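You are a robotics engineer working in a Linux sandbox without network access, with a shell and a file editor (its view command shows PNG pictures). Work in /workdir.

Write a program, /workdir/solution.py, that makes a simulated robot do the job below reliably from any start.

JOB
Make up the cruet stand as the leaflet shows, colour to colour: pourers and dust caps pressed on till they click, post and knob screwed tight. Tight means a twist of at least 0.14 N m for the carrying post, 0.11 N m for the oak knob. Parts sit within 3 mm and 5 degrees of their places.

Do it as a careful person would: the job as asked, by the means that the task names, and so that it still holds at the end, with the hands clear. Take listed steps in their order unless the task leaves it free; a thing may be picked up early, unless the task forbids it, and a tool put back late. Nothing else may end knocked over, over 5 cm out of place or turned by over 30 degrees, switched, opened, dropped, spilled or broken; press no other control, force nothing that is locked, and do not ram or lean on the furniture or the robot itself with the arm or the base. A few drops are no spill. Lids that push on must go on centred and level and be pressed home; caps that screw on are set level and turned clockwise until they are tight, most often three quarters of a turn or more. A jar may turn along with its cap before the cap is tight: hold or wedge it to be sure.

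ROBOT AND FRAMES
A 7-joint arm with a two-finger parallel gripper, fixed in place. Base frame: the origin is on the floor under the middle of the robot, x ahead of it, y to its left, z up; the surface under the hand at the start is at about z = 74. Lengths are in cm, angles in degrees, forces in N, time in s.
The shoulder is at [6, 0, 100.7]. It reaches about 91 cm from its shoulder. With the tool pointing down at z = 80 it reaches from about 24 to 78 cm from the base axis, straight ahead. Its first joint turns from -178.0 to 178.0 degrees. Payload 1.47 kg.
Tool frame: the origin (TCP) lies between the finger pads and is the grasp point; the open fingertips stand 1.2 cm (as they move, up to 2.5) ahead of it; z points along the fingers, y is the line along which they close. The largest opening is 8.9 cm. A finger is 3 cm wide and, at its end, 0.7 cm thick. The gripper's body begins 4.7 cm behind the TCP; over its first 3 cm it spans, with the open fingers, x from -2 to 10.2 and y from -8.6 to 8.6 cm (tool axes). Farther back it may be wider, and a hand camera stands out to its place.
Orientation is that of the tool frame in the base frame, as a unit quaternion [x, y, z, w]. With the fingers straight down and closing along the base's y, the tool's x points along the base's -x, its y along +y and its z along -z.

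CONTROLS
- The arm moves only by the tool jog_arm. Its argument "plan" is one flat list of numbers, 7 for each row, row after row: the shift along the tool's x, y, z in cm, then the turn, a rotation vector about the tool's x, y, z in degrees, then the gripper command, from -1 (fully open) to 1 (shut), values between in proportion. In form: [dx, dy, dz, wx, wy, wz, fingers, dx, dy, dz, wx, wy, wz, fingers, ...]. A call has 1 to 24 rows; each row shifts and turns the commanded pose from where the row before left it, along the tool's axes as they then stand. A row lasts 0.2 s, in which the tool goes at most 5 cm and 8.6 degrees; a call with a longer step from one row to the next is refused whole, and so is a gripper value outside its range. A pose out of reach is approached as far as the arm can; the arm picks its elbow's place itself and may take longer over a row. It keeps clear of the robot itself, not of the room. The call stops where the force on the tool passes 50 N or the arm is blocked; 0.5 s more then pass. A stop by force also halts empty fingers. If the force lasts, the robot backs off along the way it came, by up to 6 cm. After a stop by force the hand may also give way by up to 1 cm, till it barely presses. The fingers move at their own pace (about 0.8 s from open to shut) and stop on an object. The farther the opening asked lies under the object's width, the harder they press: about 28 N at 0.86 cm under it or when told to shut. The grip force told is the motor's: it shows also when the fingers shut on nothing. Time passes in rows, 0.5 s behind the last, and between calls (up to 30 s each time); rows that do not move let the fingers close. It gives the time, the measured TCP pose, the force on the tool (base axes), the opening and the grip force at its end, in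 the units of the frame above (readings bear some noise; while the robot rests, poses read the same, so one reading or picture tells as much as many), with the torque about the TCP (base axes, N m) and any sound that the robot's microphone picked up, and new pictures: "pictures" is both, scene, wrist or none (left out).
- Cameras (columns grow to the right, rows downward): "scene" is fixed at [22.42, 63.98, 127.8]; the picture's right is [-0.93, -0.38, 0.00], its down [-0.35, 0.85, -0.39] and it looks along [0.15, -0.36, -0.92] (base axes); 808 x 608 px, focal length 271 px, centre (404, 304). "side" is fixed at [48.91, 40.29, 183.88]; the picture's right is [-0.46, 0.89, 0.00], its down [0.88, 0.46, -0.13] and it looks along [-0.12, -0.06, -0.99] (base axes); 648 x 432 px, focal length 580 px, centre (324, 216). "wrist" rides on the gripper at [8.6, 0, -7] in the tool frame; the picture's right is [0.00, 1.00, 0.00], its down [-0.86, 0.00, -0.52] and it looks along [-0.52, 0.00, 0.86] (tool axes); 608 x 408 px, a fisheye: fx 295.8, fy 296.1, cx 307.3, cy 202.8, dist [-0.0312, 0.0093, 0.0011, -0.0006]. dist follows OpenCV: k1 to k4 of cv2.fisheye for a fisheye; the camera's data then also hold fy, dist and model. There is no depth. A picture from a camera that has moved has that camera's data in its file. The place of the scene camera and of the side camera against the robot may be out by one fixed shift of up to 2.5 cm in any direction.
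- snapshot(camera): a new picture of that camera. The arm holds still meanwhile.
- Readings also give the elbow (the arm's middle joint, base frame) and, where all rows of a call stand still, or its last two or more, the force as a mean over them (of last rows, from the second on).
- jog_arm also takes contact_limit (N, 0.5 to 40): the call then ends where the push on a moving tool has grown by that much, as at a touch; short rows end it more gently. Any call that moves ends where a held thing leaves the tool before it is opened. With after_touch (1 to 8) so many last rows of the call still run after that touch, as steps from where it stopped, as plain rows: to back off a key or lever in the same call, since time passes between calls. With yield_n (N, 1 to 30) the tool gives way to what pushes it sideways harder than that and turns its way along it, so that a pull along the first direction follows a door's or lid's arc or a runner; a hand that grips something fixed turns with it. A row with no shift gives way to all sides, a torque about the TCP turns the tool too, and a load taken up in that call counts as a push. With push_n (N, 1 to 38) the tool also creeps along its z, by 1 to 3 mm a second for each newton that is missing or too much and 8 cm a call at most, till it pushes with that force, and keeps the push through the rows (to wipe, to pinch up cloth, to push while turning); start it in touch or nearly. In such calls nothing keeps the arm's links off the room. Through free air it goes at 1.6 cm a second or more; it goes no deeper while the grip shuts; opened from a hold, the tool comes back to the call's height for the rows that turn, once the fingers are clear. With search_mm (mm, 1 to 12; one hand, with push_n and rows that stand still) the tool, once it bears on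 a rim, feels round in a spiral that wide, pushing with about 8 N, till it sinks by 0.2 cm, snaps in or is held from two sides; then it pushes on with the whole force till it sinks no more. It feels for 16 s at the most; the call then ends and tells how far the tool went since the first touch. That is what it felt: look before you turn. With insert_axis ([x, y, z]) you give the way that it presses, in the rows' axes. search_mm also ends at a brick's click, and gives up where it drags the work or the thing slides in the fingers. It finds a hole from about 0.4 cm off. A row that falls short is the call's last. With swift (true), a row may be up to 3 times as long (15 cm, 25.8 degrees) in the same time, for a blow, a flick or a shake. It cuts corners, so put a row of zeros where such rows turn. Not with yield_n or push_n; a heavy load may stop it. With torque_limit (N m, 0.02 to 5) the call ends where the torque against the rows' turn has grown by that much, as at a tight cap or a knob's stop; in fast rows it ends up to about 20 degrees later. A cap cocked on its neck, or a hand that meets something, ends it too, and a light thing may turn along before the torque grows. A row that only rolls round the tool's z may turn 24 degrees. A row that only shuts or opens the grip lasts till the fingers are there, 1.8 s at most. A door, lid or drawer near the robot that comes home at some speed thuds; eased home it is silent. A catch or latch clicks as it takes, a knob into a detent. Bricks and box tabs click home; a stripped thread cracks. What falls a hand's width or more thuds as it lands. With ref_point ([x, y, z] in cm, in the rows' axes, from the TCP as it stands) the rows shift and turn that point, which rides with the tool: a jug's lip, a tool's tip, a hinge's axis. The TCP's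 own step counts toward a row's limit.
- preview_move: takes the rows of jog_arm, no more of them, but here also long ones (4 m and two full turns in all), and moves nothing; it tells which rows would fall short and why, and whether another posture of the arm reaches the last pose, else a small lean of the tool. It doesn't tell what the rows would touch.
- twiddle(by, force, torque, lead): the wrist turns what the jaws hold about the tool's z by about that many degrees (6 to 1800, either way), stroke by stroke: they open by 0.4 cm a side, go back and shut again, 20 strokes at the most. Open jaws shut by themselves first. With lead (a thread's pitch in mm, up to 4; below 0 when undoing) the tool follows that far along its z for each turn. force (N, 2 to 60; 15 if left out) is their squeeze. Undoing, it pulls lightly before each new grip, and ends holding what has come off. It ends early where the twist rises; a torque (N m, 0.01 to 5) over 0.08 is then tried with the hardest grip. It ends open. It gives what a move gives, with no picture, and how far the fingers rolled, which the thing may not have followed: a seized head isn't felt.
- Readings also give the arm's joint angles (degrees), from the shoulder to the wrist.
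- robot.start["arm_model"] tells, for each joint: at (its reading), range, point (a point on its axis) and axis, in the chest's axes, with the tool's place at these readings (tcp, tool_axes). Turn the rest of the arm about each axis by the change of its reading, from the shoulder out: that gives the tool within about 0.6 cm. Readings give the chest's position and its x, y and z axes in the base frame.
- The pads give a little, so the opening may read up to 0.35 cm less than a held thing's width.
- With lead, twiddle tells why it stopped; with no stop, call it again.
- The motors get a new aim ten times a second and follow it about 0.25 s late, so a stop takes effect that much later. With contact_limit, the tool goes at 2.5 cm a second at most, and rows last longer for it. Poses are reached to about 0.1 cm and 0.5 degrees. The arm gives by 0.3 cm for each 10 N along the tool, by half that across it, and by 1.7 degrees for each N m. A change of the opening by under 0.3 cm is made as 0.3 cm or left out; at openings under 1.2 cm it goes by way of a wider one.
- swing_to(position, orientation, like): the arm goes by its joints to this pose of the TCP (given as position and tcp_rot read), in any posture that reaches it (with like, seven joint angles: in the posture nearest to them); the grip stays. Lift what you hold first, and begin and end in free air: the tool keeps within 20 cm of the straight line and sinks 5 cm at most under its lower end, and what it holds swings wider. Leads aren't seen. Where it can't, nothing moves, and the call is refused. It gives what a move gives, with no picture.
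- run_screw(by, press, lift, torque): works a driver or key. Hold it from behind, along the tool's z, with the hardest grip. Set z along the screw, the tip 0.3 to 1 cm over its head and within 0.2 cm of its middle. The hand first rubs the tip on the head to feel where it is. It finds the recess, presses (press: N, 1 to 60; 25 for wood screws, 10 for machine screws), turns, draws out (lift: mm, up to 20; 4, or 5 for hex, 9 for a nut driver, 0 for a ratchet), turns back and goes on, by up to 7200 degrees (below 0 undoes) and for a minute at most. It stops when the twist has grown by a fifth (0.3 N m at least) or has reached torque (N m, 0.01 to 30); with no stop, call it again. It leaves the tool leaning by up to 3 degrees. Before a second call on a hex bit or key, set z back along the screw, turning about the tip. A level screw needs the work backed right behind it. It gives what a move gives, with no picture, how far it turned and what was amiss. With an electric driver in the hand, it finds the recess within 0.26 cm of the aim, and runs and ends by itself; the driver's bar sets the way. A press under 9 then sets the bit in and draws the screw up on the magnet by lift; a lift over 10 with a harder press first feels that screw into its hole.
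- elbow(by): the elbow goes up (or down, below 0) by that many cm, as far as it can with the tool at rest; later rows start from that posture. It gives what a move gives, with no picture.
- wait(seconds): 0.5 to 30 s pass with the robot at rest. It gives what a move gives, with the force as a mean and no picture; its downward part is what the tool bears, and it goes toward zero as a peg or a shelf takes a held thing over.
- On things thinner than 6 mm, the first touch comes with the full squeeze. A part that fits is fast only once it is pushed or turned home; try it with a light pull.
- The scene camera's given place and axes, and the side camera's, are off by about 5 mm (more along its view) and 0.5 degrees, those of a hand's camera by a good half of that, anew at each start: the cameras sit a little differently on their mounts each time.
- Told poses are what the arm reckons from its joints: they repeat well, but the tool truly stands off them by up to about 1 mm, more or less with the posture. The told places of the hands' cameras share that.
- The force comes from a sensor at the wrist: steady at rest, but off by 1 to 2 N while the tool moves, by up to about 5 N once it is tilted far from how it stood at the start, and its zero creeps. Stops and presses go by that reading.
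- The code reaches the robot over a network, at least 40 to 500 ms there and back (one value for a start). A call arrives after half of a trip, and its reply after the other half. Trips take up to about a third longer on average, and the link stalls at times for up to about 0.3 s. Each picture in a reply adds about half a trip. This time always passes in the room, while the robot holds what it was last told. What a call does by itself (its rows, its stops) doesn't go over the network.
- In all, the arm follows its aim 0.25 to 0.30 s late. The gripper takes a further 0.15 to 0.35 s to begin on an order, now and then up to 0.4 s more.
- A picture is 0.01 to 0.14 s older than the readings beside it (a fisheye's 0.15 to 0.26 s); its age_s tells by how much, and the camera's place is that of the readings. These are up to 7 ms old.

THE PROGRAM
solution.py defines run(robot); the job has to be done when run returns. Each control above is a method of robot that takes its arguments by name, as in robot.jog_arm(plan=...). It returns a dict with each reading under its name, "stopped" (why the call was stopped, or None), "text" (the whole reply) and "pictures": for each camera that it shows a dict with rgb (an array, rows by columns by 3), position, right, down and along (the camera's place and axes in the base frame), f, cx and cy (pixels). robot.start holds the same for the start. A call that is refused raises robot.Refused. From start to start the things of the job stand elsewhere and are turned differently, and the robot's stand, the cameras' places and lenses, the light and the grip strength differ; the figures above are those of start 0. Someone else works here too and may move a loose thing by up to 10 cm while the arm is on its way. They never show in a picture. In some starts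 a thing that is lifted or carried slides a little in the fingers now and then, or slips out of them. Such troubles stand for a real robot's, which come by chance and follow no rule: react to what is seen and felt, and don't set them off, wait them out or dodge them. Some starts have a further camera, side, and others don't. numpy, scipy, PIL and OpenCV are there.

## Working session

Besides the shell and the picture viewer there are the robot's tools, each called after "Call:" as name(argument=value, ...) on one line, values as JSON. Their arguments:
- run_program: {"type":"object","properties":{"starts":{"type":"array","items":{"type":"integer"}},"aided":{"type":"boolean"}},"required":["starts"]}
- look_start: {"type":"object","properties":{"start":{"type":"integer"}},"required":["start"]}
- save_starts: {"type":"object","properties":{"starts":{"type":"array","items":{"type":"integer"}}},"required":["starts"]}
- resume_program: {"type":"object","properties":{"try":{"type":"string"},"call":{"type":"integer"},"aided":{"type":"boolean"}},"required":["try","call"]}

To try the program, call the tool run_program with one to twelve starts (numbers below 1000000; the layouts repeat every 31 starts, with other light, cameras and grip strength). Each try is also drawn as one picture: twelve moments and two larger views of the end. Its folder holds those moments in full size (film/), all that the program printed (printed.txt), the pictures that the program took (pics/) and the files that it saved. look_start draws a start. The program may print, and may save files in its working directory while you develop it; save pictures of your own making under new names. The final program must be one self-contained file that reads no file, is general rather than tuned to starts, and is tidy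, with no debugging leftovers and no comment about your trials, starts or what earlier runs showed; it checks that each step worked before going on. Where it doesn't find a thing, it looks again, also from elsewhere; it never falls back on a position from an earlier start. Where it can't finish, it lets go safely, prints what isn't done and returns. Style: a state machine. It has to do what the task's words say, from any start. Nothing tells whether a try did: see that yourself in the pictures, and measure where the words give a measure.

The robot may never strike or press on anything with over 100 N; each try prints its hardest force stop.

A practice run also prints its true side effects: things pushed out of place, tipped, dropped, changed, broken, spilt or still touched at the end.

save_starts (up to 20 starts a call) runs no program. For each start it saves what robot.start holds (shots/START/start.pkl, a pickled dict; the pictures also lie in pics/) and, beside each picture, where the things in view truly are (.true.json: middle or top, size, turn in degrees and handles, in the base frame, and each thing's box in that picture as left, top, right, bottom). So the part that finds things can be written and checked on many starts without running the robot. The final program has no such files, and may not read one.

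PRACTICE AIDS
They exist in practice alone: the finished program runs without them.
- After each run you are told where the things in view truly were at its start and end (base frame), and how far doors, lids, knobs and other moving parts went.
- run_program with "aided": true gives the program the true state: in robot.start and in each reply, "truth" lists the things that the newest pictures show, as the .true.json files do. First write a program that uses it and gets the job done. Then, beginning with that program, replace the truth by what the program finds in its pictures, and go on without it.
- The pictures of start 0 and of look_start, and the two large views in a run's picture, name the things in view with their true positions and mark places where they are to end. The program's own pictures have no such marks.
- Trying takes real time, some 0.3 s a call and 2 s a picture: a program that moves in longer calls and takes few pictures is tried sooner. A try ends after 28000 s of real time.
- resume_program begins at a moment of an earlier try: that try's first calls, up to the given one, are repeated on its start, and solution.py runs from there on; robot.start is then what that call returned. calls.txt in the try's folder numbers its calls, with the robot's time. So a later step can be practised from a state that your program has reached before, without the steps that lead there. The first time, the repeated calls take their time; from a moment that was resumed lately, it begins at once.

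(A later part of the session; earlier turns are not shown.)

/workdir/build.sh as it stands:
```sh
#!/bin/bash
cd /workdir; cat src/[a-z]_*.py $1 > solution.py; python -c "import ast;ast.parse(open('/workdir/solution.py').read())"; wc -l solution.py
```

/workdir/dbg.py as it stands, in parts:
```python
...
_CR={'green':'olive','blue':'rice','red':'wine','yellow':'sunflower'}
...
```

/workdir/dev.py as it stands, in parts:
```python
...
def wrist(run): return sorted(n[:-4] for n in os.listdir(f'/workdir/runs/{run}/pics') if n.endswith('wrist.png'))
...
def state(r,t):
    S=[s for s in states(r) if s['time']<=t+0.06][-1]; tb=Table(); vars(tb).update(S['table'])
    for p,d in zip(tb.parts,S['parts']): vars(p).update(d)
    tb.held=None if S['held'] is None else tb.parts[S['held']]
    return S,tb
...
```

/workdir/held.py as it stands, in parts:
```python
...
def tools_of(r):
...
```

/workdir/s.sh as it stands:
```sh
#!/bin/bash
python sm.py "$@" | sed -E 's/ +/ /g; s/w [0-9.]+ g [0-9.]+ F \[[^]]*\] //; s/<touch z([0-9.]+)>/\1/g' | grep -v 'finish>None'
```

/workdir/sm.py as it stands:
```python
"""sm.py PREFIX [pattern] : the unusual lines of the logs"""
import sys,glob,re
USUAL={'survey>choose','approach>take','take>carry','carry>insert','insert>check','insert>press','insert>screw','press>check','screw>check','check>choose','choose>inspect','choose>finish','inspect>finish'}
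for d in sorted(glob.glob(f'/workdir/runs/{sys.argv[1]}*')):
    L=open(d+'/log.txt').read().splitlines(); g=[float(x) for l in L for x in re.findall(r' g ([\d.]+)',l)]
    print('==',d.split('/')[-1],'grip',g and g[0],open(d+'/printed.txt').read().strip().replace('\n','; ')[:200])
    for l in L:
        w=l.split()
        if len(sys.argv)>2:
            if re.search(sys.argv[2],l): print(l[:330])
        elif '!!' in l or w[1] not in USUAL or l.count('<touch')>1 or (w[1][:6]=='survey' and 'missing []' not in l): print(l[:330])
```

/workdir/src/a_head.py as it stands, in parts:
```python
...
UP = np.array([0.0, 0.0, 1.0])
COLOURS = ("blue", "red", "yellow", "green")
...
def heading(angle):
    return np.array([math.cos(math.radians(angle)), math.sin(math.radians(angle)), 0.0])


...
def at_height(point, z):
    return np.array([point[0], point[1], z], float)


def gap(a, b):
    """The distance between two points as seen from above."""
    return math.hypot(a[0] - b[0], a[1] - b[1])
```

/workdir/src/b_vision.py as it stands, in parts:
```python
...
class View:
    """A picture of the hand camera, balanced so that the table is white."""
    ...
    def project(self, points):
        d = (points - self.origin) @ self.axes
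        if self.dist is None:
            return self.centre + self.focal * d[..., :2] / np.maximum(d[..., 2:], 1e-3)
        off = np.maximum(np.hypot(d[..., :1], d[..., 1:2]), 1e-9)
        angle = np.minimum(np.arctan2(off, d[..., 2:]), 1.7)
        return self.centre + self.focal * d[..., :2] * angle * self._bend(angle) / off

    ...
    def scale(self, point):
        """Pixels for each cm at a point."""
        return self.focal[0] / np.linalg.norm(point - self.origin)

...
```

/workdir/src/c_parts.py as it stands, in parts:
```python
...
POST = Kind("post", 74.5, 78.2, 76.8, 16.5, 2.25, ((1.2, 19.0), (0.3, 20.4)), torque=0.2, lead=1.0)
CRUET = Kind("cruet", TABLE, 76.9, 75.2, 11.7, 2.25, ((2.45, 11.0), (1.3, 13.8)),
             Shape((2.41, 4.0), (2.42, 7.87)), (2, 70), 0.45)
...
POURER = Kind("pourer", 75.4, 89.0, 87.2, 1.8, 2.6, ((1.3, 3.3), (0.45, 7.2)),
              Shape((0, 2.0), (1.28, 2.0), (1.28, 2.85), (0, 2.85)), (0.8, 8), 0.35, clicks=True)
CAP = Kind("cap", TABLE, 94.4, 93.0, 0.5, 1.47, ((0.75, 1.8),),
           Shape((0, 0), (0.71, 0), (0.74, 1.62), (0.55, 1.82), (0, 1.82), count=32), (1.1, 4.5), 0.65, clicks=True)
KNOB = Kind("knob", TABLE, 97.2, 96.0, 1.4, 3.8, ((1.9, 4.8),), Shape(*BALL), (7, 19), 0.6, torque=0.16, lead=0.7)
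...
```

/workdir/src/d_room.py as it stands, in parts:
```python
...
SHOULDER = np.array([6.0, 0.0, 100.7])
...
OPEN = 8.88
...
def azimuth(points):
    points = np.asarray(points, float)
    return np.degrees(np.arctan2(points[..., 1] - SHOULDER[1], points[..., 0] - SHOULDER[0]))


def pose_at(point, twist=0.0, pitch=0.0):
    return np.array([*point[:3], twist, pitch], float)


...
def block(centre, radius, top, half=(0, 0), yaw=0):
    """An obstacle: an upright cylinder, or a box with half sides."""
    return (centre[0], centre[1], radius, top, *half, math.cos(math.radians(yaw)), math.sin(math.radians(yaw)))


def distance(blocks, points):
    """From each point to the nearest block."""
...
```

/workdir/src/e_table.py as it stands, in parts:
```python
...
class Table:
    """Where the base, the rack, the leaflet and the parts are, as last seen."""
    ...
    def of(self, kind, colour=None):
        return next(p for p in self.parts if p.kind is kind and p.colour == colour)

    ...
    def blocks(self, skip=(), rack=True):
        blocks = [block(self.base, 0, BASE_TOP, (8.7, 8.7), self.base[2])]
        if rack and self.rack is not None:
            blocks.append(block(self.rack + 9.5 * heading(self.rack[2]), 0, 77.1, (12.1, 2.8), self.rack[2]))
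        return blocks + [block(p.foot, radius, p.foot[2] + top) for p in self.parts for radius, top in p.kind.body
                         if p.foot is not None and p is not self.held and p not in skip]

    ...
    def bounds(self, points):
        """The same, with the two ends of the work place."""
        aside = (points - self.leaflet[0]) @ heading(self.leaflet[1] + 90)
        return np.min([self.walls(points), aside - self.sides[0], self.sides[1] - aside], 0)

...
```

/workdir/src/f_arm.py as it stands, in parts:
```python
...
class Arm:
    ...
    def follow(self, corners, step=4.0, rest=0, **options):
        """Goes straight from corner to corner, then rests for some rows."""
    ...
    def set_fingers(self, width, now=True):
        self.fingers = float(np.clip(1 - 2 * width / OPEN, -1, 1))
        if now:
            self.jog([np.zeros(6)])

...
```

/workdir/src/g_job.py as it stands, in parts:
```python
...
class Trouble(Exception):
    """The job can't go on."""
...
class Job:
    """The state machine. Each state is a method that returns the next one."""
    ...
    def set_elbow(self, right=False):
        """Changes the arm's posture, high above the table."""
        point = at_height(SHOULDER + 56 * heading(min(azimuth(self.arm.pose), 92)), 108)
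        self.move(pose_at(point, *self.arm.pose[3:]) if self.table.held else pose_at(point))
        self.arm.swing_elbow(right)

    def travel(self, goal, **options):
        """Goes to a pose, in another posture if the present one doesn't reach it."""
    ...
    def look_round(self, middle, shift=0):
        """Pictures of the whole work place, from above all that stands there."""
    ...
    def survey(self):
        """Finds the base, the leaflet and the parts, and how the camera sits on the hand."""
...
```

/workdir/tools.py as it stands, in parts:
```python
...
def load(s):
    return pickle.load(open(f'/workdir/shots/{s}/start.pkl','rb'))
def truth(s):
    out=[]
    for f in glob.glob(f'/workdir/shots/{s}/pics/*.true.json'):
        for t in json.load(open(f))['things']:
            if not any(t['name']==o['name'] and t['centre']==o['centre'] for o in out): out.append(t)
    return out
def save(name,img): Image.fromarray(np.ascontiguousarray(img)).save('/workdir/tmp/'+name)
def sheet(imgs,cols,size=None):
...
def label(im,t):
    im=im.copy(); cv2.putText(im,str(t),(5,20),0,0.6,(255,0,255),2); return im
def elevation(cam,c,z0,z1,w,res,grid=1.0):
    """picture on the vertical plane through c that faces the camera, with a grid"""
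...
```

```bash
cd /workdir && ./s.sh 020 | cut -c1-300; tail -8 runs/020_start26/log.txt | cut -c1-420
```

```text
== 020_start12 grip 27.5 
t238.7 carry cruet (blue) EXC !! Dropped() [37.46, 39.97, 93.05] [0.0, 0.1, -0.1] 0.0 <!! stopped in row 4: the held thing left the tool; the commanded pose is now the measured one [37.46, 39.97, 93.05] [0.0, 0.1, -0.1]>
t240.3 lost>search cruet (blue) q3 23 n2 
t258.6 search>choose cruet (blue) q3 -20 n8 
t535.3 insert>press pourer (red) q3 -2 n2 foot [44.99 39.76 87.58] err [ 0.01 0.04 -0.28] tilt 0 !! 91.9
== 020_start17 grip 27.8 
t365.9 carry collar (yellow) EXC !! Dropped() [29.02, 51.01, 81.54] [-0.3, 0.0, 0.0] 0.0 <!! stopped in row 5: the held thing left the tool; the commanded pose is now the measured one [29.02, 51.01, 81.54] [-0.3, 0.0, 0.0]>
t367.1 lost>search collar (yellow) q3 0 n2 
t384.5 search>choose collar (yellow) q3 -7 n8 
t396.7 take>approach collar (yellow) q3 -8 n4 
t398.5 approach>approach collar (yellow) q3 -8 n1 pitch 0 twist 0.0 foot [39.46 48.71 74. ] err [-0.06 -0.11 0. ] tilt 0
t757.8 insert>screw knob q3 25 n5 foot [ 5.63 55.57 96.43] 101.06 100.39
== 020_start21 grip 27.9 
t71.2 insert>screw post q3 3 n3 foot [ 3.91 56.79 77.24] err [-0.01 -0.29 -0.04] tilt 0 !! 96.5
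t221.7 insert>check cruet (yellow) q3 56 n6 foot [ 8.87 60.83 75.19] err [-0.07 -0.03 0.01] tilt 1 90.46 89.37
t258.4 insert>check cruet (red) q3 60 n11 foot [-1.2 52.27 76.2 ] err [-0. -0.07 -0.1 ] tilt 2 90.51 90.54 90.42
== 020_start22 grip 27.4 Stopping: the base is gone; Not done: cap (green); Not done: knob
t701.3 carry cap (green) EXC !! Trouble('the base is gone') [3.59, 55.65, 99.56] [0.0, 0.1, 0.1] 1.48
== 020_start23 grip 28.0 
== 020_start24 grip 27.6 
t282.8 carry>insert cruet (green) q3 23 n1 foot [25.89 51.63 78.97] err [-0.29 -0.03 0.03] tilt 0 !! tight [0.33] loose [-0.05 -0.06 -0.02 -0.34] [0.58] aim [0. 0.] tw 30.0
== 020_start25 grip 27.6 
== 020_start26 grip 27.8 Stopping: no click; Not done: cap (blue); Not done: cap (yellow); Not done: cap (green); Not done: knob
t403.1 insert>check collar (green) q3 36 n10 foot [-2.15 47.89 86.43] err [ 0.05 0.01 -0.03] tilt 0 91.43 91.53 88.96
t644.6 carry>insert cap (yellow) q3 20 n2 foot [ 2.86 55.6 96.17] err [-0.06 -0.1 4.63] tilt 1 !! tight [0.] loose [0. 0. 0. 0.] [0.] aim [-0.06 0.17] tw 0.0
t650.4 insert>press cap (yellow) q3 20 n2 foot [ 2.86 55.82 93.77] err [ 0.04 -0.12 4.63] tilt 1 !! 96.74
t662.2 press>push cap (yellow) q3 20 n9 foot [ 2.87 55.92 93.74] err [-0.07 -0.22 4.66] tilt 2 !!
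t691.5 push cap (yellow) EXC !! Trouble('no click') [2.89, 55.93, 96.79] [-0.4, -1.6, 32.2] 0.0
== 020_start27 grip 27.7 
t63.6 carry>insert post q3 -9 n1 foot [42.74 5.63 80.12] err [-0.34 -0.03 -0.02] tilt 0 !! aim [0. 0.] tw 0.0
t72.5 insert>screw post q3 -9 n5 foot [43.01 5.87 77.22] err [-0.41 -0.07 -0.02] tilt 0 !! 96.27
t347.7 approach>take collar (yellow) q3 -22 n1 pitch 0 twist -10.0 foot [ 38.32 -21.6 74. ] err [-0.32 0. 0. ] tilt 0 !!
t354.2 take>carry collar (yellow) q3 -21 n3 foot [ 38.28 -21.59 76. ] err [-0.28 0.09 0. ] tilt 0 !!
t364.9 insert>check collar (yellow) q3 -4 n2 foot [38.69 0.58 86.4 ] err [-0.29 -0.08 -0. ] tilt 0 !! 88.94
== 020_start28 grip 25.9 
t688.1 insert>screw knob q3 4 n6 foot [47.39 6.53 96.47] 100.92 100.33
== 020_start29 grip 28.2 
t320.6 take>approach collar (green) q3 -28 n6 
t322.7 approach>search collar (green) q3 -28 n1 pitch 0 twist 0.0 foot None 
t344.1 search>choose collar (green) q3 7 n8 
t800.6 insert>screw knob q3 4 n6 foot [50.34 9.72 96.45] 101.01 100.41
== 020_start30 grip 27.8 
t70.6 take>carry post q3 -5 n3 foot [70.89 26.22 77.71] err [ 0.31 -0.02 -0.01] tilt 0 !!
t367.0 approach>take collar (blue) q3 17 n1 pitch 0 twist -80.0 foot [26.75 46.49 74. ] err [ 0.05 -0.29 0. ] tilt 0 !!
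t627.3 check>choose cap (red) q3 20 n3 seen [-0.    0.13  0.09] [0.92] err [0.01 0.11 0.  ] tilt 0
t631.7 approach>take cap (yellow) q3 -4 n1 pitch 0 twist 0.0 foot [54.78 36.54 74.  ] err [ 0.02 -0.14  0.  ] tilt 0
t637.8 take>carry cap (yellow) q3 -4 n3 w 1.49 g 27.9 F [-0.3, 0.4, -0.8] foot [54.73 36.54 76.03] err [-0.03 -0.04 -0.03] tilt 1
t644.6 carry>insert cap (yellow) q3 20 n2 w 1.13 g 25.9 F [-0.4, 0.5, -0.9] foot [ 2.86 55.6  96.17] err [-0.06 -0.1   4.63] tilt 1 !! tight [0.] loose [0. 0. 0. 0.] [0.] aim [-0.06  0.17] tw 0.0
t650.4 insert>press cap (yellow) q3 20 n2 w 1.13 g 24.9 F [-0.6, 0.3, -0.3] foot [ 2.86 55.82 93.77] err [ 0.04 -0.12  4.63] tilt 1 !! <touch z96.74>
t662.2 press>push cap (yellow) q3 20 n9 w 1.13 g 25.1 F [0.2, -0.2, 21.3] foot [ 2.87 55.92 93.74] err [-0.07 -0.22  4.66] tilt 2 !!
t691.5 push cap (yellow) EXC !! Trouble('no click') [2.89, 55.93, 96.79] [-0.4, -1.6, 32.2] 0.0
t694.2 finish>None cap (yellow) q3 17 n22 
```

```bash
cd /workdir && grep -n -A3 -E '^[0-9]+ +(637.8|644.6|6[34][0-9]\.[0-9]) ' runs/020_start26/calls.txt | cut -c1-200 | head -12; python - <<'EOF'
from held import *
r='020_start26'; N=wrist(r); print(N[-4:])
ims=[pic(r,n)['rgb'] for n in N[-3:]]
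r='020_start22'; N=wrist(r); ims.append(pic(r,N[-2])['rgb'])
save('a.png',sheet(ims,2))
EOF
```

```text
217:217 631.7 s jog_arm
218:218 635.3 s jog_arm
219:219 636.6 s jog_arm
220:220 637.8 s jog_arm
221:221 643.3 s jog_arm
222:222 644.6 s jog_arm
223:223 646.7 s jog_arm
224-224 650.4 s jog_arm
225-225 651.7 s jog_arm
226-226 653.0 s jog_arm
['251_wrist', '252_wrist', '257_wrist', '275_wrist']
```

View /workdir/tmp/a.png

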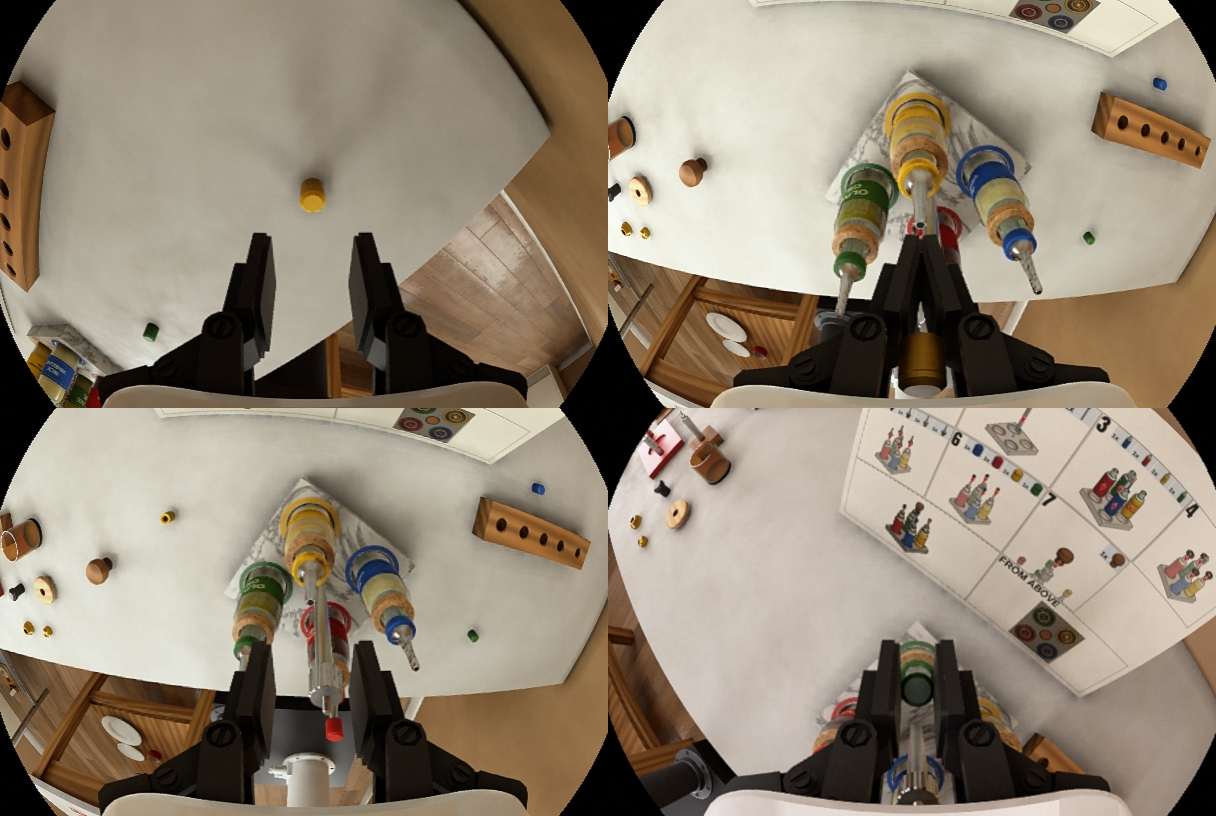

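```bash
cd /workdir && python - <<'EOF'
from held import *
print([t for t in truth(3) if 'post' in t['name'] or 'red' in t['name']])
S=load(3)
for j in S['arm_model']['joints'] if isinstance(S['arm_model'],dict) and 'joints' in S['arm_model'] else [S['arm_model']]: print(j)
r='020_start26'; 
T=tools_of(r)
S,tb=state(r,60)
ims=[]
for r in ('020_start26','020_start27'):
  S,tb=state(r,55)
  V=[View(pic(r,n),S['arm']['fix']) for n in wrist(r)[1:7]]
  for p,z0,z1,w in ((tb.parts[0],74,97,3),(tb.of(KNOB),73.5,80,3),(tb.of(CRUET,'red'),73.5,89,3)):
    v=max(V,key=lambda v:gap(v.origin,p.foot)*(np.abs(v.project(p.foot+5*UP)-[304,170])<[250,150]).all())
    c=dict(pic(r,wrist(r)[1+V.index(v)]),position=v.origin,right=v.axes[:,0],down=v.axes[:,1],along=v.axes[:,2])
    ims.append(elevation(c,p.foot,z0,z1,w,(z1-z0)/600))
save('a.png',np.hstack([i[:598] for i in ims]))
EOF
```

```text
[{'name': 'carrying post', 'centre': [57.5, -27.3, 84.7], 'size': [2.4, 2.4, 20.4], 'yaw': 180.0, 'tilt': 0, 'foot_top_z': [74.5, 94.9], 'box': [-6, 215, 69, 310]}, {'name': 'red pourer', 'centre': [57.5, -8.5, 79.0], 'size': [2.6, 2.6, 7.2], 'yaw': -90.0, 'tilt': 0, 'foot_top_z': [75.4, 82.6], 'box': [108, 220, 134, 252]}, {'name': 'red dust cap', 'centre': [35.4, 5.1, 74.9], 'size': [1.5, 1.5, 1.8], 'yaw': -8.0, 'tilt': 0, 'foot_top_z': [74.0, 75.8], 'box': [174, 62, 192, 77]}]
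{'at': [65.3, -15.87, -31.16, 119.76, -8.46, 74.04, -142.54], 'range': [[-175.0, 175.0], [-116.0, 118.0], [-175.0, 175.0], [-3.0, 181.0], [-175.0, 175.0], [-95.0, 178.0], [-175.0, 175.0]], 'point': [[6.0, 0.0, 0.0], [6.0, 0.0, 0.0], [2.65, -7.28, 28.18], [6.93, -4.49, 29.41], [35.43, 15.92, 27.38], [35.43, 15.92, 27.38], [41.47, 20.54, 17.69]], 'axis': [[0.0, 0.0, 1.0], [-0.9085, 0.4178, 0.0], [-0.1142, -0.2484, 0.9619], [-0.5695, 0.8097, 0.1415], [0.7633, 0.5848, -0.2744], [-0.6082, 0.7938, 0.0], [0.0004, 0.0003, -1.0]], 'slides': [False, False, False, False, False, False, False], 'tcp': [41.48, 20.55, 2.71], 'tool_axes': [[-1.0, 0.0, -0.0004], [0.0, 1.0, 0.0003], [0.0004, 0.0003, -1.0]]}
```

View /workdir/tmp/a.png

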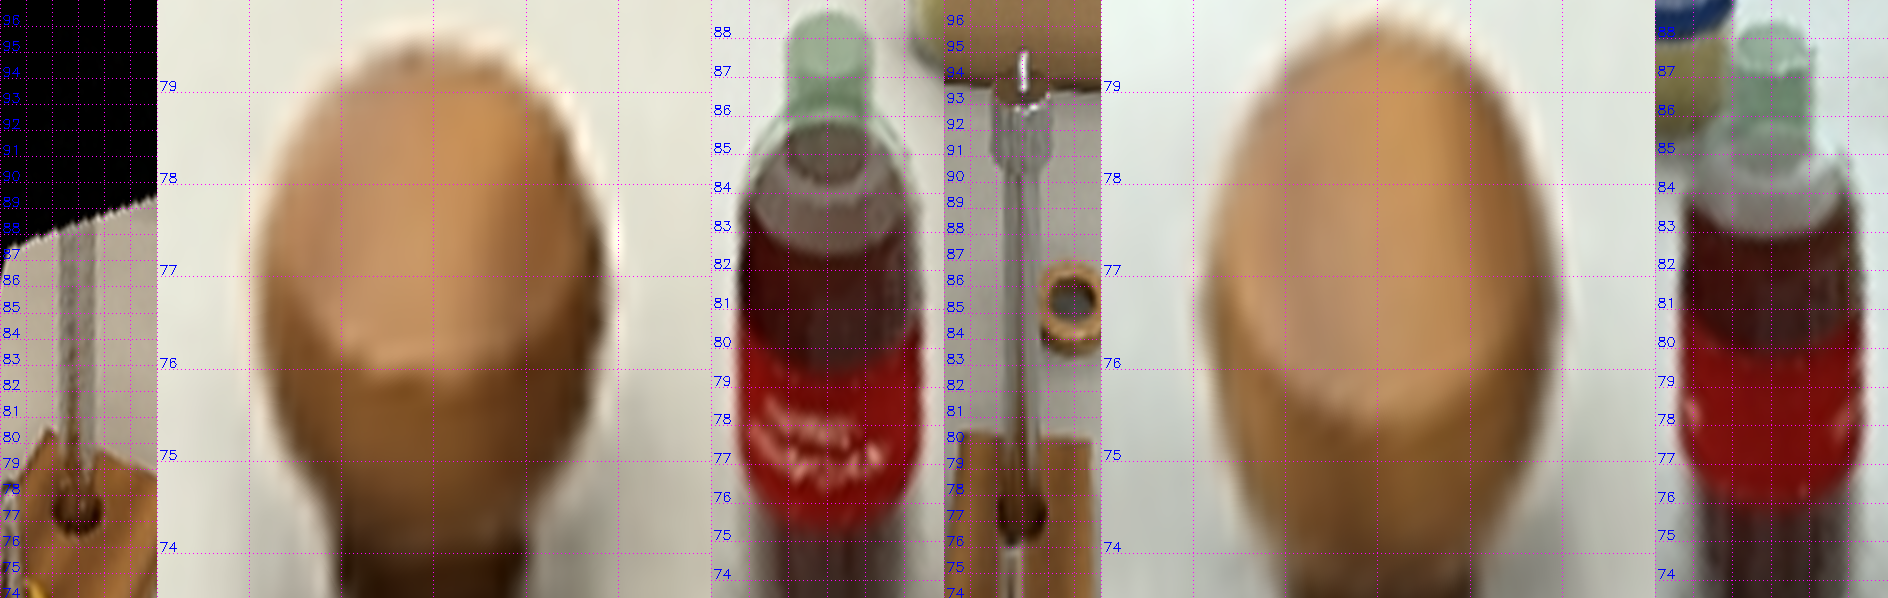

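```bash
cd /workdir && cat > exp_drop.py <<'EOF'

def run(robot):
    job=Job(robot); arm,table=job.arm,job.table; job.survey()
    rng=np.random.default_rng(int(abs(table.base[0])*100)); data=[]; extra=[]
    blocks0=table.blocks
    table.blocks=lambda skip=(),rack=True: blocks0(skip,rack)+extra
    def snap(tag,pose):
        try: job.travel(pose,pictures='wrist')
        except Trouble: return
        data.append(dict(tag=tag,pic=arm.reply['pictures']['wrist'],truth=arm.reply.get('truth'),fix=arm.fix,pose=arm.pose))
    order=[table.parts[0],table.of(KNOB)]+[table.of(POURER,c) for c in ('yellow','green','red')]+[table.of(CAP,c) for c in COLOURS]+[table.of(CRUET,c) for c in rng.permutation(COLOURS)[:2]]
    for p in order:
        job.part=p; s=job.approach
        try:
            while s.__name__!='carry':
                s=s()
                if s.__name__ in('search','choose'): raise Trouble('skip')
        except Trouble as e:
            print(p,e); continue
        g=np.array([at_height(SHOULDER+r*heading(azimuth(table.base)+a),75) for r in range(34,64,2) for a in range(-60,45,3)])
        g=g[azimuth(g)<100]
        d=np.minimum(distance(table.blocks(),g),table.bounds(g)-5); spot_=g[d.argmax()]
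        z={'post':79,'cruet':80,'knob':rng.uniform(82,96)}.get(p.kind.name,rng.uniform(80,95))
        pose=job.grip.pose(at_height(spot_,z),rng.uniform(-60,60))
        try: job.travel(pose)
        except (Trouble,Dropped) as e: print(p,'travel',e)
        if p.kind is CRUET: arm.follow([pose+[0,0,0,0,24]])
        arm.set_fingers(OPEN,now=False); table.held=None; p.foot=None
        arm.follow([pose_at(arm.pose[:3]+5*heading(rng.uniform(0,360))+(p.kind is POST)*8*UP,*arm.pose[3:])],2.0,rest=8)
        snap(f'{p} over',pose_at(at_height(spot_,104)))
        t=[t for t in arm.reply['truth'] if {'post':'post','cruet':_CR.get(p.colour,'?'),'pourer':f'{p.colour} pourer','cap':f'{p.colour} dust','knob':'knob'}[p.kind.name] in t['name']]
        c=np.array(t[0]['centre']) if t else spot_
        print(p,'from',spot_.round(),round(z),t[:1] and {k:v for k,v in t[0].items() if k not in('box','name')},arm.heard); arm.heard=''
        extra.append(block(c,{'post':9,'cruet':7}.get(p.kind.name,3),79))
        if 28<gap(c,SHOULDER)<70 and azimuth(c)<102:
            for tw in (-100,0,100): snap(f'{p} close',pose_at(at_height(c,86 if p.kind in(POURER,CAP) else 92),tw+rng.uniform(-20,20)))
    job.set_elbow()
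    look=arm.look
    def look2():
        data.append(dict(tag='round',pic=arm.reply['pictures']['wrist'],truth=arm.reply.get('truth'),fix=arm.fix,pose=arm.pose)); return look()
    arm.look=look2
    job.look_round(azimuth(table.base))
    _pk.dump(data,open('drops.pkl','wb'))
EOF
cat dbg.py exp_drop.py > tmp/x.py; ./build.sh tmp/x.py
```

```text
1303 solution.py
```

Call:
run_program(starts=[3,23,25,29], aided=true)

```text
start 3: the program ran to its end; ended at 423 s after 132 calls; force stops 0; side effects: none; picture: runs/021_start3/film.png
truly, at the start (base frame, cm): marble cruet base middle [48.0, 9.5, 76.1], turned 4.0 degrees; olive oil cruet middle [60.5, 34.2, 80.9], turned -12.0 degrees; cork drip collar middle [39.0, -35.1, 74.5], turned -92.0 degrees; sunflower oil cruet middle [42.0, 42.7, 80.9], turned -164.0 degrees; cork drip collar middle [64.1, 2.3, 74.5], turned 21.0 degrees; wine vinegar cruet middle [33.5, 22.8, 80.9], turned 140.0 degrees; cork drip collar middle [47.8, -5.0, 74.5], turned -75.0 degrees; rice vinegar cruet middle [28.9, 35.6, 80.9], turned 175.0 degrees; cork drip collar middle [31.9, -26.0, 74.5], turned -179.0 degrees; carrying post middle [57.5, -27.3, 84.7], turned 180.0 degrees; green pourer middle [57.5, -13.0, 79.0], turned -90.0 degrees; green dust cap middle [39.5, -8.9, 74.9], turned -5.0 degrees; yellow pourer middle [57.5, -22.0, 79.0], turned -90.0 degrees; yellow dust cap middle [69.9, -14.4, 74.9], turned -22.0 degrees; red pourer middle [57.5, -8.5, 79.0], turned -90.0 degrees; red dust cap middle [35.4, 5.1, 74.9], turned -8.0 degrees
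truly, at the end (base frame, cm): marble cruet base middle [48.0, 9.5, 76.1], turned 4.0 degrees; olive oil cruet middle [60.5, 34.2, 80.9], turned -12.0 degrees; cork drip collar middle [39.0, -35.1, 74.5], turned -92.0 degrees; sunflower oil cruet middle [42.0, 42.8, 80.9], turned -163.0 degrees; cork drip collar middle [64.1, 2.3, 74.5], turned 21.0 degrees; wine vinegar cruet middle [37.4, 19.9, 80.9], turned 123.0 degrees; cork drip collar middle [47.4, -4.6, 74.6], turned -75.0 degrees; rice vinegar cruet middle [54.5, -39.0, 80.9], turned 65.0 degrees; cork drip collar middle [31.9, -26.0, 74.5], turned -179.0 degrees; carrying post middle [51.2, -4.3, 75.7], turned -70.0 degrees; green pourer middle [47.5, 44.6, 75.3], turned -130.0 degrees; green dust cap middle [39.5, -8.9, 74.9], turned -5.0 degrees; yellow pourer middle [61.8, 39.5, 75.3], turned 78.0 degrees; yellow dust cap middle [58.4, 26.3, 74.9], turned 136.0 degrees; red pourer middle [45.6, -27.6, 75.3], turned -160.0 degrees; red dust cap middle [30.0, 32.0, 74.7], turned -40.0 degrees
post from [ 45. -17.  75.] 79 {'centre': [44.1, -16.8, 84.2], 'size': [2.4, 2.4, 20.4], 'yaw': 136.0, 'tilt': 0, 'foot_top_z': [74.0, 94.4]} 
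knob from [46. 30. 75.] 92 [] thud
pourer (yellow) from [52. 42. 75.] 84 {'centre': [61.8, 39.5, 75.3], 'size': [2.6, 2.6, 7.2], 'yaw': 78.0, 'tilt': 90, 'foot_top_z': [73.8, 76.8]} thud
pourer (green) from [52. 42. 75.] 87 {'centre': [47.5, 44.6, 75.3], 'size': [2.6, 2.6, 7.2], 'yaw': -130.0, 'tilt': 90, 'foot_top_z': [73.5, 77.1]} thud
pourer (red) from [ 48. -33.  75.] 94 {'centre': [45.6, -27.6, 75.3], 'size': [2.6, 2.6, 7.2], 'yaw': -160.0, 'tilt': 90, 'foot_top_z': [73.7, 76.9]} thud
cap (blue) no room to take cap (blue)
cap (red) from [37. 32. 75.] 86 {'centre': [30.0, 32.0, 74.7], 'size': [1.5, 1.5, 1.8], 'yaw': -40.0, 'tilt': 90, 'foot_top_z': [73.8, 75.6]} 
cap (yellow) from [56. 26. 75.] 87 {'centre': [58.4, 26.3, 74.9], 'size': [1.5, 1.5, 1.8], 'yaw': 136.0, 'tilt': 0, 'foot_top_z': [74.0, 75.8]} thud
cap (green) no room to take cap (green)
cruet (red) from [32. 22. 75.] 80 {'centre': [35.8, 21.5, 80.9], 'size': [4.8, 4.8, 13.8], 'yaw': 110.0, 'tilt': 0, 'foot_top_z': [74.0, 87.8]} 
cruet (blue) from [ 52. -36.  75.] 80 {'centre': [54.5, -39.0, 80.9], 'size': [4.8, 4.8, 13.8], 'yaw': 65.0, 'tilt': 0, 'foot_top_z': [74.0, 87.8]}

start 23: the program crashed; ended at 92 s after 27 calls; force stops 0; side effects: caddy post on the floor; picture: runs/021_start23/film.png
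truly, at the start (base frame, cm): marble cruet base middle [32.4, 37.9, 76.1], turned -123.0 degrees; olive oil cruet middle [9.8, 56.0, 80.9], turned -90.0 degrees; cork drip collar middle [53.3, 46.1, 74.5], turned -17.0 degrees; sunflower oil cruet middle [39.6, 55.5, 80.9], turned 33.0 degrees; cork drip collar middle [54.1, 23.5, 74.5], turned 127.0 degrees; wine vinegar cruet middle [24.5, 51.8, 80.9], turned 75.0 degrees; cork drip collar middle [76.0, 34.7, 74.5], turned 136.0 degrees; rice vinegar cruet middle [34.1, 61.0, 80.9], turned 146.0 degrees; cork drip collar middle [47.1, 26.0, 74.5], turned -19.0 degrees; carrying post middle [70.7, 18.5, 84.7], turned -146.0 degrees; green pourer middle [62.7, 30.3, 79.0], turned -56.0 degrees; green dust cap middle [60.4, 12.6, 74.9], turned -108.0 degrees; yellow pourer middle [67.8, 22.8, 79.0], turned -56.0 degrees; yellow dust cap middle [37.2, 20.7, 74.9], turned -133.0 degrees; red pourer middle [60.1, 34.0, 79.0], turned -56.0 degrees; red dust cap middle [60.3, -0.1, 74.9], turned -114.0 degrees
truly, at the end (base frame, cm): marble cruet base middle [32.4, 37.9, 76.1], turned -123.0 degrees; olive oil cruet middle [9.8, 56.0, 80.9], turned -90.0 degrees; cork drip collar middle [53.3, 46.1, 74.5], turned -17.0 degrees; sunflower oil cruet middle [39.6, 55.5, 80.9], turned 33.0 degrees; cork drip collar middle [54.1, 23.5, 74.5], turned 127.0 degrees; wine vinegar cruet middle [24.5, 51.8, 80.9], turned 75.0 degrees; cork drip collar middle [76.0, 34.7, 74.5], turned 136.0 degrees; cork drip collar middle [47.1, 26.0, 74.5], turned -19.0 degrees; carrying post middle [40.7, 0.3, 10.2], turned -104.0 degrees; green pourer middle [62.7, 30.3, 79.0], turned -56.0 degrees; green dust cap middle [60.4, 12.6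, 74.9], turned -108.0 degrees; yellow pourer middle [67.8, 22.8, 79.0], turned -56.0 degrees; yellow dust cap middle [37.2, 20.7, 74.9], turned -133.0 degrees; red pourer middle [60.1, 34.0, 79.0], turned -56.0 degrees; red dust cap middle [60.3, -0.1, 74.9], turned -114.0 degrees; blue pourer middle [65.2, 26.6, 79.0], turned -56.0 degrees
post from [40. -3. 75.] 79 {'centre': [40.7, 0.3, 10.2], 'size': [2.4, 2.4, 20.4], 'yaw': -104.0, 'tilt': 0, 'foot_top_z': [0.0, 20.4]} thud
Traceback (most recent call last):
  File "solution.py", line 1276, in run
    s=s()
  File "solution.py", line 1229, in g
    try: n=f(self)
           ~^^^^^^
  File "solution.py", line 1069, in approach
    view = self.look_from(self.vantage(drawn_back(self.grip.pose(part.foot, self.twist), part.kind)))
  File "solution.py", line 894, in look_from
    self.travel(pose, pictures="wrist")
    ~~~~~~~~~~~^^^^^^^^^^^^^^^^^^^^^^^^
  File "solution.py", line 887, in travel
    if self.move(goal, **options):
       ~~~~~~~~~^^^^^^^^^^^^^^^^^
  File "solution.py", line 873, in move
    arrived = self.arm.follow(way, 3.0 if held else 4.5, rest=2, **options)
  File "solution.py", line 714, in follow
    return self.jog(rows + [np.zeros(6)] * rest, **options)
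           ~~~~~~~~^^^^^^^^^^^^^^^^^^^^^^^^^^^^^^^^^^^^^^^^
  File "solution.py", line 699, in jog
    if self.take(self.robot.jog_arm(plan=plan, pictures=shown, **options))["stopped"] or self.fell_short:
                 ~~~~~~~~~~~~~~~~~~^^^^^^^^^^^^^^^^^^^^^^^^^^^^^^^^^^^^^^
Refused: row 3 steps farther than a row can; nothing moved

start 25: the program ran to its end; ended at 486 s after 149 calls; force stops 0; side effects: caddy post on the floor; caddy knob on the floor; cruet cap yellow on the floor; cruet pourer red on the floor; picture: runs/021_start25/film.png
truly, at the start (base frame, cm): marble cruet base middle [2.6, 62.9, 76.1], turned 94.0 degrees; olive oil cruet middle [-12.6, 61.5, 80.9], turned 71.0 degrees; cork drip collar middle [4.2, 35.8, 74.5], turned -160.0 degrees; sunflower oil cruet middle [-11.0, 48.5, 80.9], turned -107.0 degrees; cork drip collar middle [51.7, 40.2, 74.5], turned 47.0 degrees; wine vinegar cruet middle [0.5, 43.4, 80.9], turned -109.0 degrees; cork drip collar middle [20.5, 41.8, 74.5], turned 131.0 degrees; rice vinegar cruet middle [-12.6, 70.1, 80.9], turned 61.0 degrees; cork drip collar middle [24.0, 51.9, 74.5], turned 85.0 degrees; carrying post middle [45.3, 66.3, 84.7], turned -83.0 degrees; green pourer middle [31.1, 64.5, 79.0], turned 7.0 degrees; green dust cap middle [20.2, 67.2, 74.9], turned 2.0 degrees; yellow pourer middle [40.0, 65.6, 79.0], turned 7.0 degrees; yellow dust cap middle [17.9, 50.3, 74.9], turned 0.0 degrees; red pourer middle [26.6, 64.0, 79.0], turned 7.0 degrees; red dust cap middle [35.3, 47.5, 74.9], turned 50.0 degrees
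truly, at the end (base frame, cm): marble cruet base middle [2.6, 62.9, 76.1], turned 94.0 degrees; olive oil cruet middle [52.6, 32.4, 80.9], turned -46.0 degrees; cork drip collar middle [4.2, 35.8, 74.5], turned -160.0 degrees; sunflower oil cruet middle [-11.0, 48.5, 80.9], turned -107.0 degrees; cork drip collar middle [51.7, 40.2, 74.5], turned 47.0 degrees; wine vinegar cruet middle [-2.1, 48.6, 80.9], turned -76.0 degrees; cork drip collar middle [20.5, 41.8, 74.5], turned 131.0 degrees; rice vinegar cruet middle [-12.6, 70.1, 80.9], turned 61.0 degrees; cork drip collar middle [24.0, 51.9, 74.5], turned 85.0 degrees; carrying post middle [37.6, 19.7, 10.2], turned -175.0 degrees; green pourer middle [23.4, 38.6, 75.3], turned 97.0 degrees; green dust cap middle [31.5, 54.2, 74.9], turned -52.0 degrees; yellow pourer middle [42.3, 46.9, 75.3], turned 11.0 degrees; yellow dust cap middle [56.1, 35.5, 0.7], turned 6.0 degrees; red pourer middle [19.1, 14.4, 1.3], turned -148.0 degrees; red dust cap middle [10.6, 47.7, 74.9], turned 120.0 degrees
post from [34. 19. 75.] 79 {'centre': [37.6, 19.7, 10.2], 'size': [2.4, 2.4, 20.4], 'yaw': -175.0, 'tilt': 0, 'foot_top_z': [0.0, 20.4]} thud
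knob from [21. 30. 75.] 83 [] thud, thud, thud
pourer (yellow) travel 
pourer (yellow) from [33. 37. 75.] 83 {'centre': [42.3, 46.9, 75.3], 'size': [2.6, 2.6, 7.2], 'yaw': 11.0, 'tilt': 90, 'foot_top_z': [73.7, 76.9]} 
pourer (green) from [33. 37. 75.] 83 {'centre': [23.4, 38.6, 75.3], 'size': [2.6, 2.6, 7.2], 'yaw': 97.0, 'tilt': 90, 'foot_top_z': [73.5, 77.1]} thud
pourer (red) from [36. 37. 75.] 83 {'centre': [19.1, 14.4, 1.3], 'size': [2.6, 2.6, 7.2], 'yaw': -148.0, 'tilt': 90, 'foot_top_z': [-0.3, 2.9]} thud, thud, thud, thud
cap (blue) from [36. 37. 75.] 80 [] 
cap (red) from [11. 46. 75.] 89 {'centre': [10.6, 47.7, 74.9], 'size': [1.5, 1.5, 1.8], 'yaw': 120.0, 'tilt': 0, 'foot_top_z': [74.0, 75.8]} thud
cap (yellow) from [51. 29. 75.] 89 {'centre': [56.1, 35.5, 0.7], 'size': [1.5, 1.5, 1.8], 'yaw': 6.0, 'tilt': 90, 'foot_top_z': [-0.2, 1.6]} thud
cap (green) from [33. 53. 75.] 87 {'centre': [31.5, 54.2, 74.9], 'size': [1.5, 1.5, 1.8], 'yaw': -52.0, 'tilt': 0, 'foot_top_z': [74.0, 75.8]} thud
cruet (green) from [46. 33. 75.] 80 {'centre': [52.6, 32.4, 80.9], 'size': [4.8, 4.8, 13.8], 'yaw': -46.0, 'tilt': 0, 'foot_top_z': [74.0, 87.8]} 
cruet (red) from [-1. 45. 75.] 80 {'centre': [-2.1, 48.6, 80.9], 'size': [4.8, 4.8, 13.8], 'yaw': -76.0, 'tilt': 0, 'foot_top_z': [74.0, 87.8]}

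start 29: the program ran to its end; ended at 470 s after 139 calls; force stops 0; side effects: caddy post on the floor; caddy knob on the floor; picture: runs/021_start29/film.png
truly, at the start (base frame, cm): marble cruet base middle [50.5, 9.8, 76.1], turned -89.0 degrees; olive oil cruet middle [40.3, 42.0, 80.9], turned -157.0 degrees; cork drip collar middle [32.8, 6.5, 74.5], turned 93.0 degrees; sunflower oil cruet middle [55.6, 44.8, 80.9], turned -55.0 degrees; cork drip collar middle [35.7, -19.9, 74.5], turned -22.0 degrees; wine vinegar cruet middle [43.0, 32.3, 80.9], turned -156.0 degrees; cork drip collar middle [41.9, -27.0, 74.5], turned 21.0 degrees; rice vinegar cruet middle [44.3, 23.4, 80.9], turned -72.0 degrees; cork drip collar middle [31.8, -39.1, 74.5], turned -115.0 degrees; carrying post middle [60.0, -28.2, 84.7], turned 177.0 degrees; green pourer middle [60.8, -13.9, 79.0], turned -93.0 degrees; green dust cap middle [36.5, -28.9, 74.9], turned 146.0 degrees; yellow pourer middle [60.3, -22.9, 79.0], turned -93.0 degrees; yellow dust cap middle [54.1, -8.5, 74.9], turned 8.0 degrees; red pourer middle [61.1, -9.4, 79.0], turned -93.0 degrees; red dust cap middle [52.2, -3.9, 74.9], turned 43.0 degrees
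truly, at the end (base frame, cm): marble cruet base middle [50.5, 9.8, 76.1], turned -89.0 degrees; olive oil cruet middle [28.1, 41.5, 80.9], turned -90.0 degrees; cork drip collar middle [32.8, 6.5, 74.5], turned 93.0 degrees; sunflower oil cruet middle [55.6, 44.8, 80.9], turned -55.0 degrees; cork drip collar middle [35.7, -19.9, 74.5], turned -22.0 degrees; wine vinegar cruet middle [48.9, 36.5, 80.9], turned -139.0 degrees; cork drip collar middle [41.9, -27.0, 74.5], turned 21.0 degrees; rice vinegar cruet middle [44.3, 23.4, 80.9], turned -72.0 degrees; cork drip collar middle [31.8, -39.1, 74.5], turned -115.0 degrees; carrying post middle [-14.8, 30.9, 0.9], turned -115.0 degrees; green pourer middle [43.7, -44.0, 75.3], turned 170.0 degrees; green dust cap middle [51.2, -38.7, 74.9], turned 94.0 degrees; yellow pourer middle [37.2, -13.9, 75.3], turned -80.0 degrees; yellow dust cap middle [45.2, -4.2, 74.9], turned 8.0 degrees; red pourer middle [60.2, 36.2, 75.3], turned -64.0 degrees; red dust cap middle [65.3, -28.8, 74.9], turned -151.0 degrees
post from [26. 28. 75.] 79 {'centre': [-14.8, 30.9, 0.9], 'size': [2.4, 2.4, 20.4], 'yaw': -115.0, 'tilt': 88, 'foot_top_z': [-0.9, 2.8]} thud, thud
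knob from [26. 28. 75.] 91 [] thud, thud
pourer (yellow) from [ 43. -10.  75.] 91 {'centre': [37.2, -13.9, 75.3], 'size': [2.6, 2.6, 7.2], 'yaw': -80.0, 'tilt': 90, 'foot_top_z': [73.5, 77.1]} thud
pourer (green) from [ 48. -37.  75.] 93 {'centre': [43.7, -44.0, 75.3], 'size': [2.6, 2.6, 7.2], 'yaw': 170.0, 'tilt': 90, 'foot_top_z': [73.6, 77.0]} thud
pourer (red) from [54. 32. 75.] 82 {'centre': [60.2, 36.2, 75.3], 'size': [2.6, 2.6, 7.2], 'yaw': -64.0, 'tilt': 90, 'foot_top_z': [73.7, 76.9]} 
cap (blue) from [ 48. -19.  75.] 84 [] thud
cap (red) from [ 54. -39.  75.] 89 {'centre': [65.3, -28.8, 74.9], 'size': [1.5, 1.5, 1.8], 'yaw': -151.0, 'tilt': 180, 'foot_top_z': [74.0, 75.8]} thud
cap (yellow) skip
cap (green) from [ 54. -39.  75.] 91 {'centre': [51.2, -38.7, 74.9], 'size': [1.5, 1.5, 1.8], 'yaw': 94.0, 'tilt': 0, 'foot_top_z': [74.0, 75.8]} thud
cruet (red) from [48. 34. 75.] 80 {'centre': [48.9, 36.5, 80.9], 'size': [4.8, 4.8, 13.8], 'yaw': -139.0, 'tilt': 0, 'foot_top_z': [74.0, 87.8]} 
cruet (green) from [33. 37. 75.] 80 {'centre': [28.1, 41.5, 80.9], 'size': [4.8, 4.8, 13.8], 'yaw': -90.0, 'tilt': 0, 'foot_top_z': [74.0, 87.8]}
```

```bash
cd /workdir && cat > drops.py <<'EOF'
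from held import *
def drops(r): return pickle.load(open(f'/workdir/runs/{r}/drops.pkl','rb'))
DR=['021_start3','021_start25','021_start29']
def tfind(d,p):
    key={'post':'post','cruet':'cruet','pourer':f'{p.colour} pourer','cap':f'{p.colour} dust','knob':'knob'}[p.kind.name]
    L=[t for t in d['truth'] if key in t['name']]
    return L[0] if L else None
PARTS={str(p):p for p in Table().parts}
EOF
python - <<'EOF'
from drops import *
ims=[]
for r in DR:
  for d in drops(r):
    if 'close' not in d['tag'] or 'cruet' in d['tag']: continue
    p=PARTS[d['tag'][:-6]]; t=tfind(d,p); v=View(d['pic'],d['fix'])
    if t and t['tilt']==0 and p.kind is CAP: continue
    c=np.array(t['centre']) if t else at_height(d['pose'],76); q=v.project(c); h=int(v.scale(c)*{'post':12,'knob':9,'pourer':4.5,'cap':2.2 if t else 9}[p.kind.name])
    im=cv2.getRectSubPix(np.asarray(d['pic']['rgb']),(2*h,2*h),tuple(map(float,q)))
    ims.append(label(cv2.resize(im,(170,170),interpolation=cv2.INTER_CUBIC),t and f"{t['yaw']:.0f}"))
save('a.png',sheet(ims,9))
EOF
```

```text
(no output)
```

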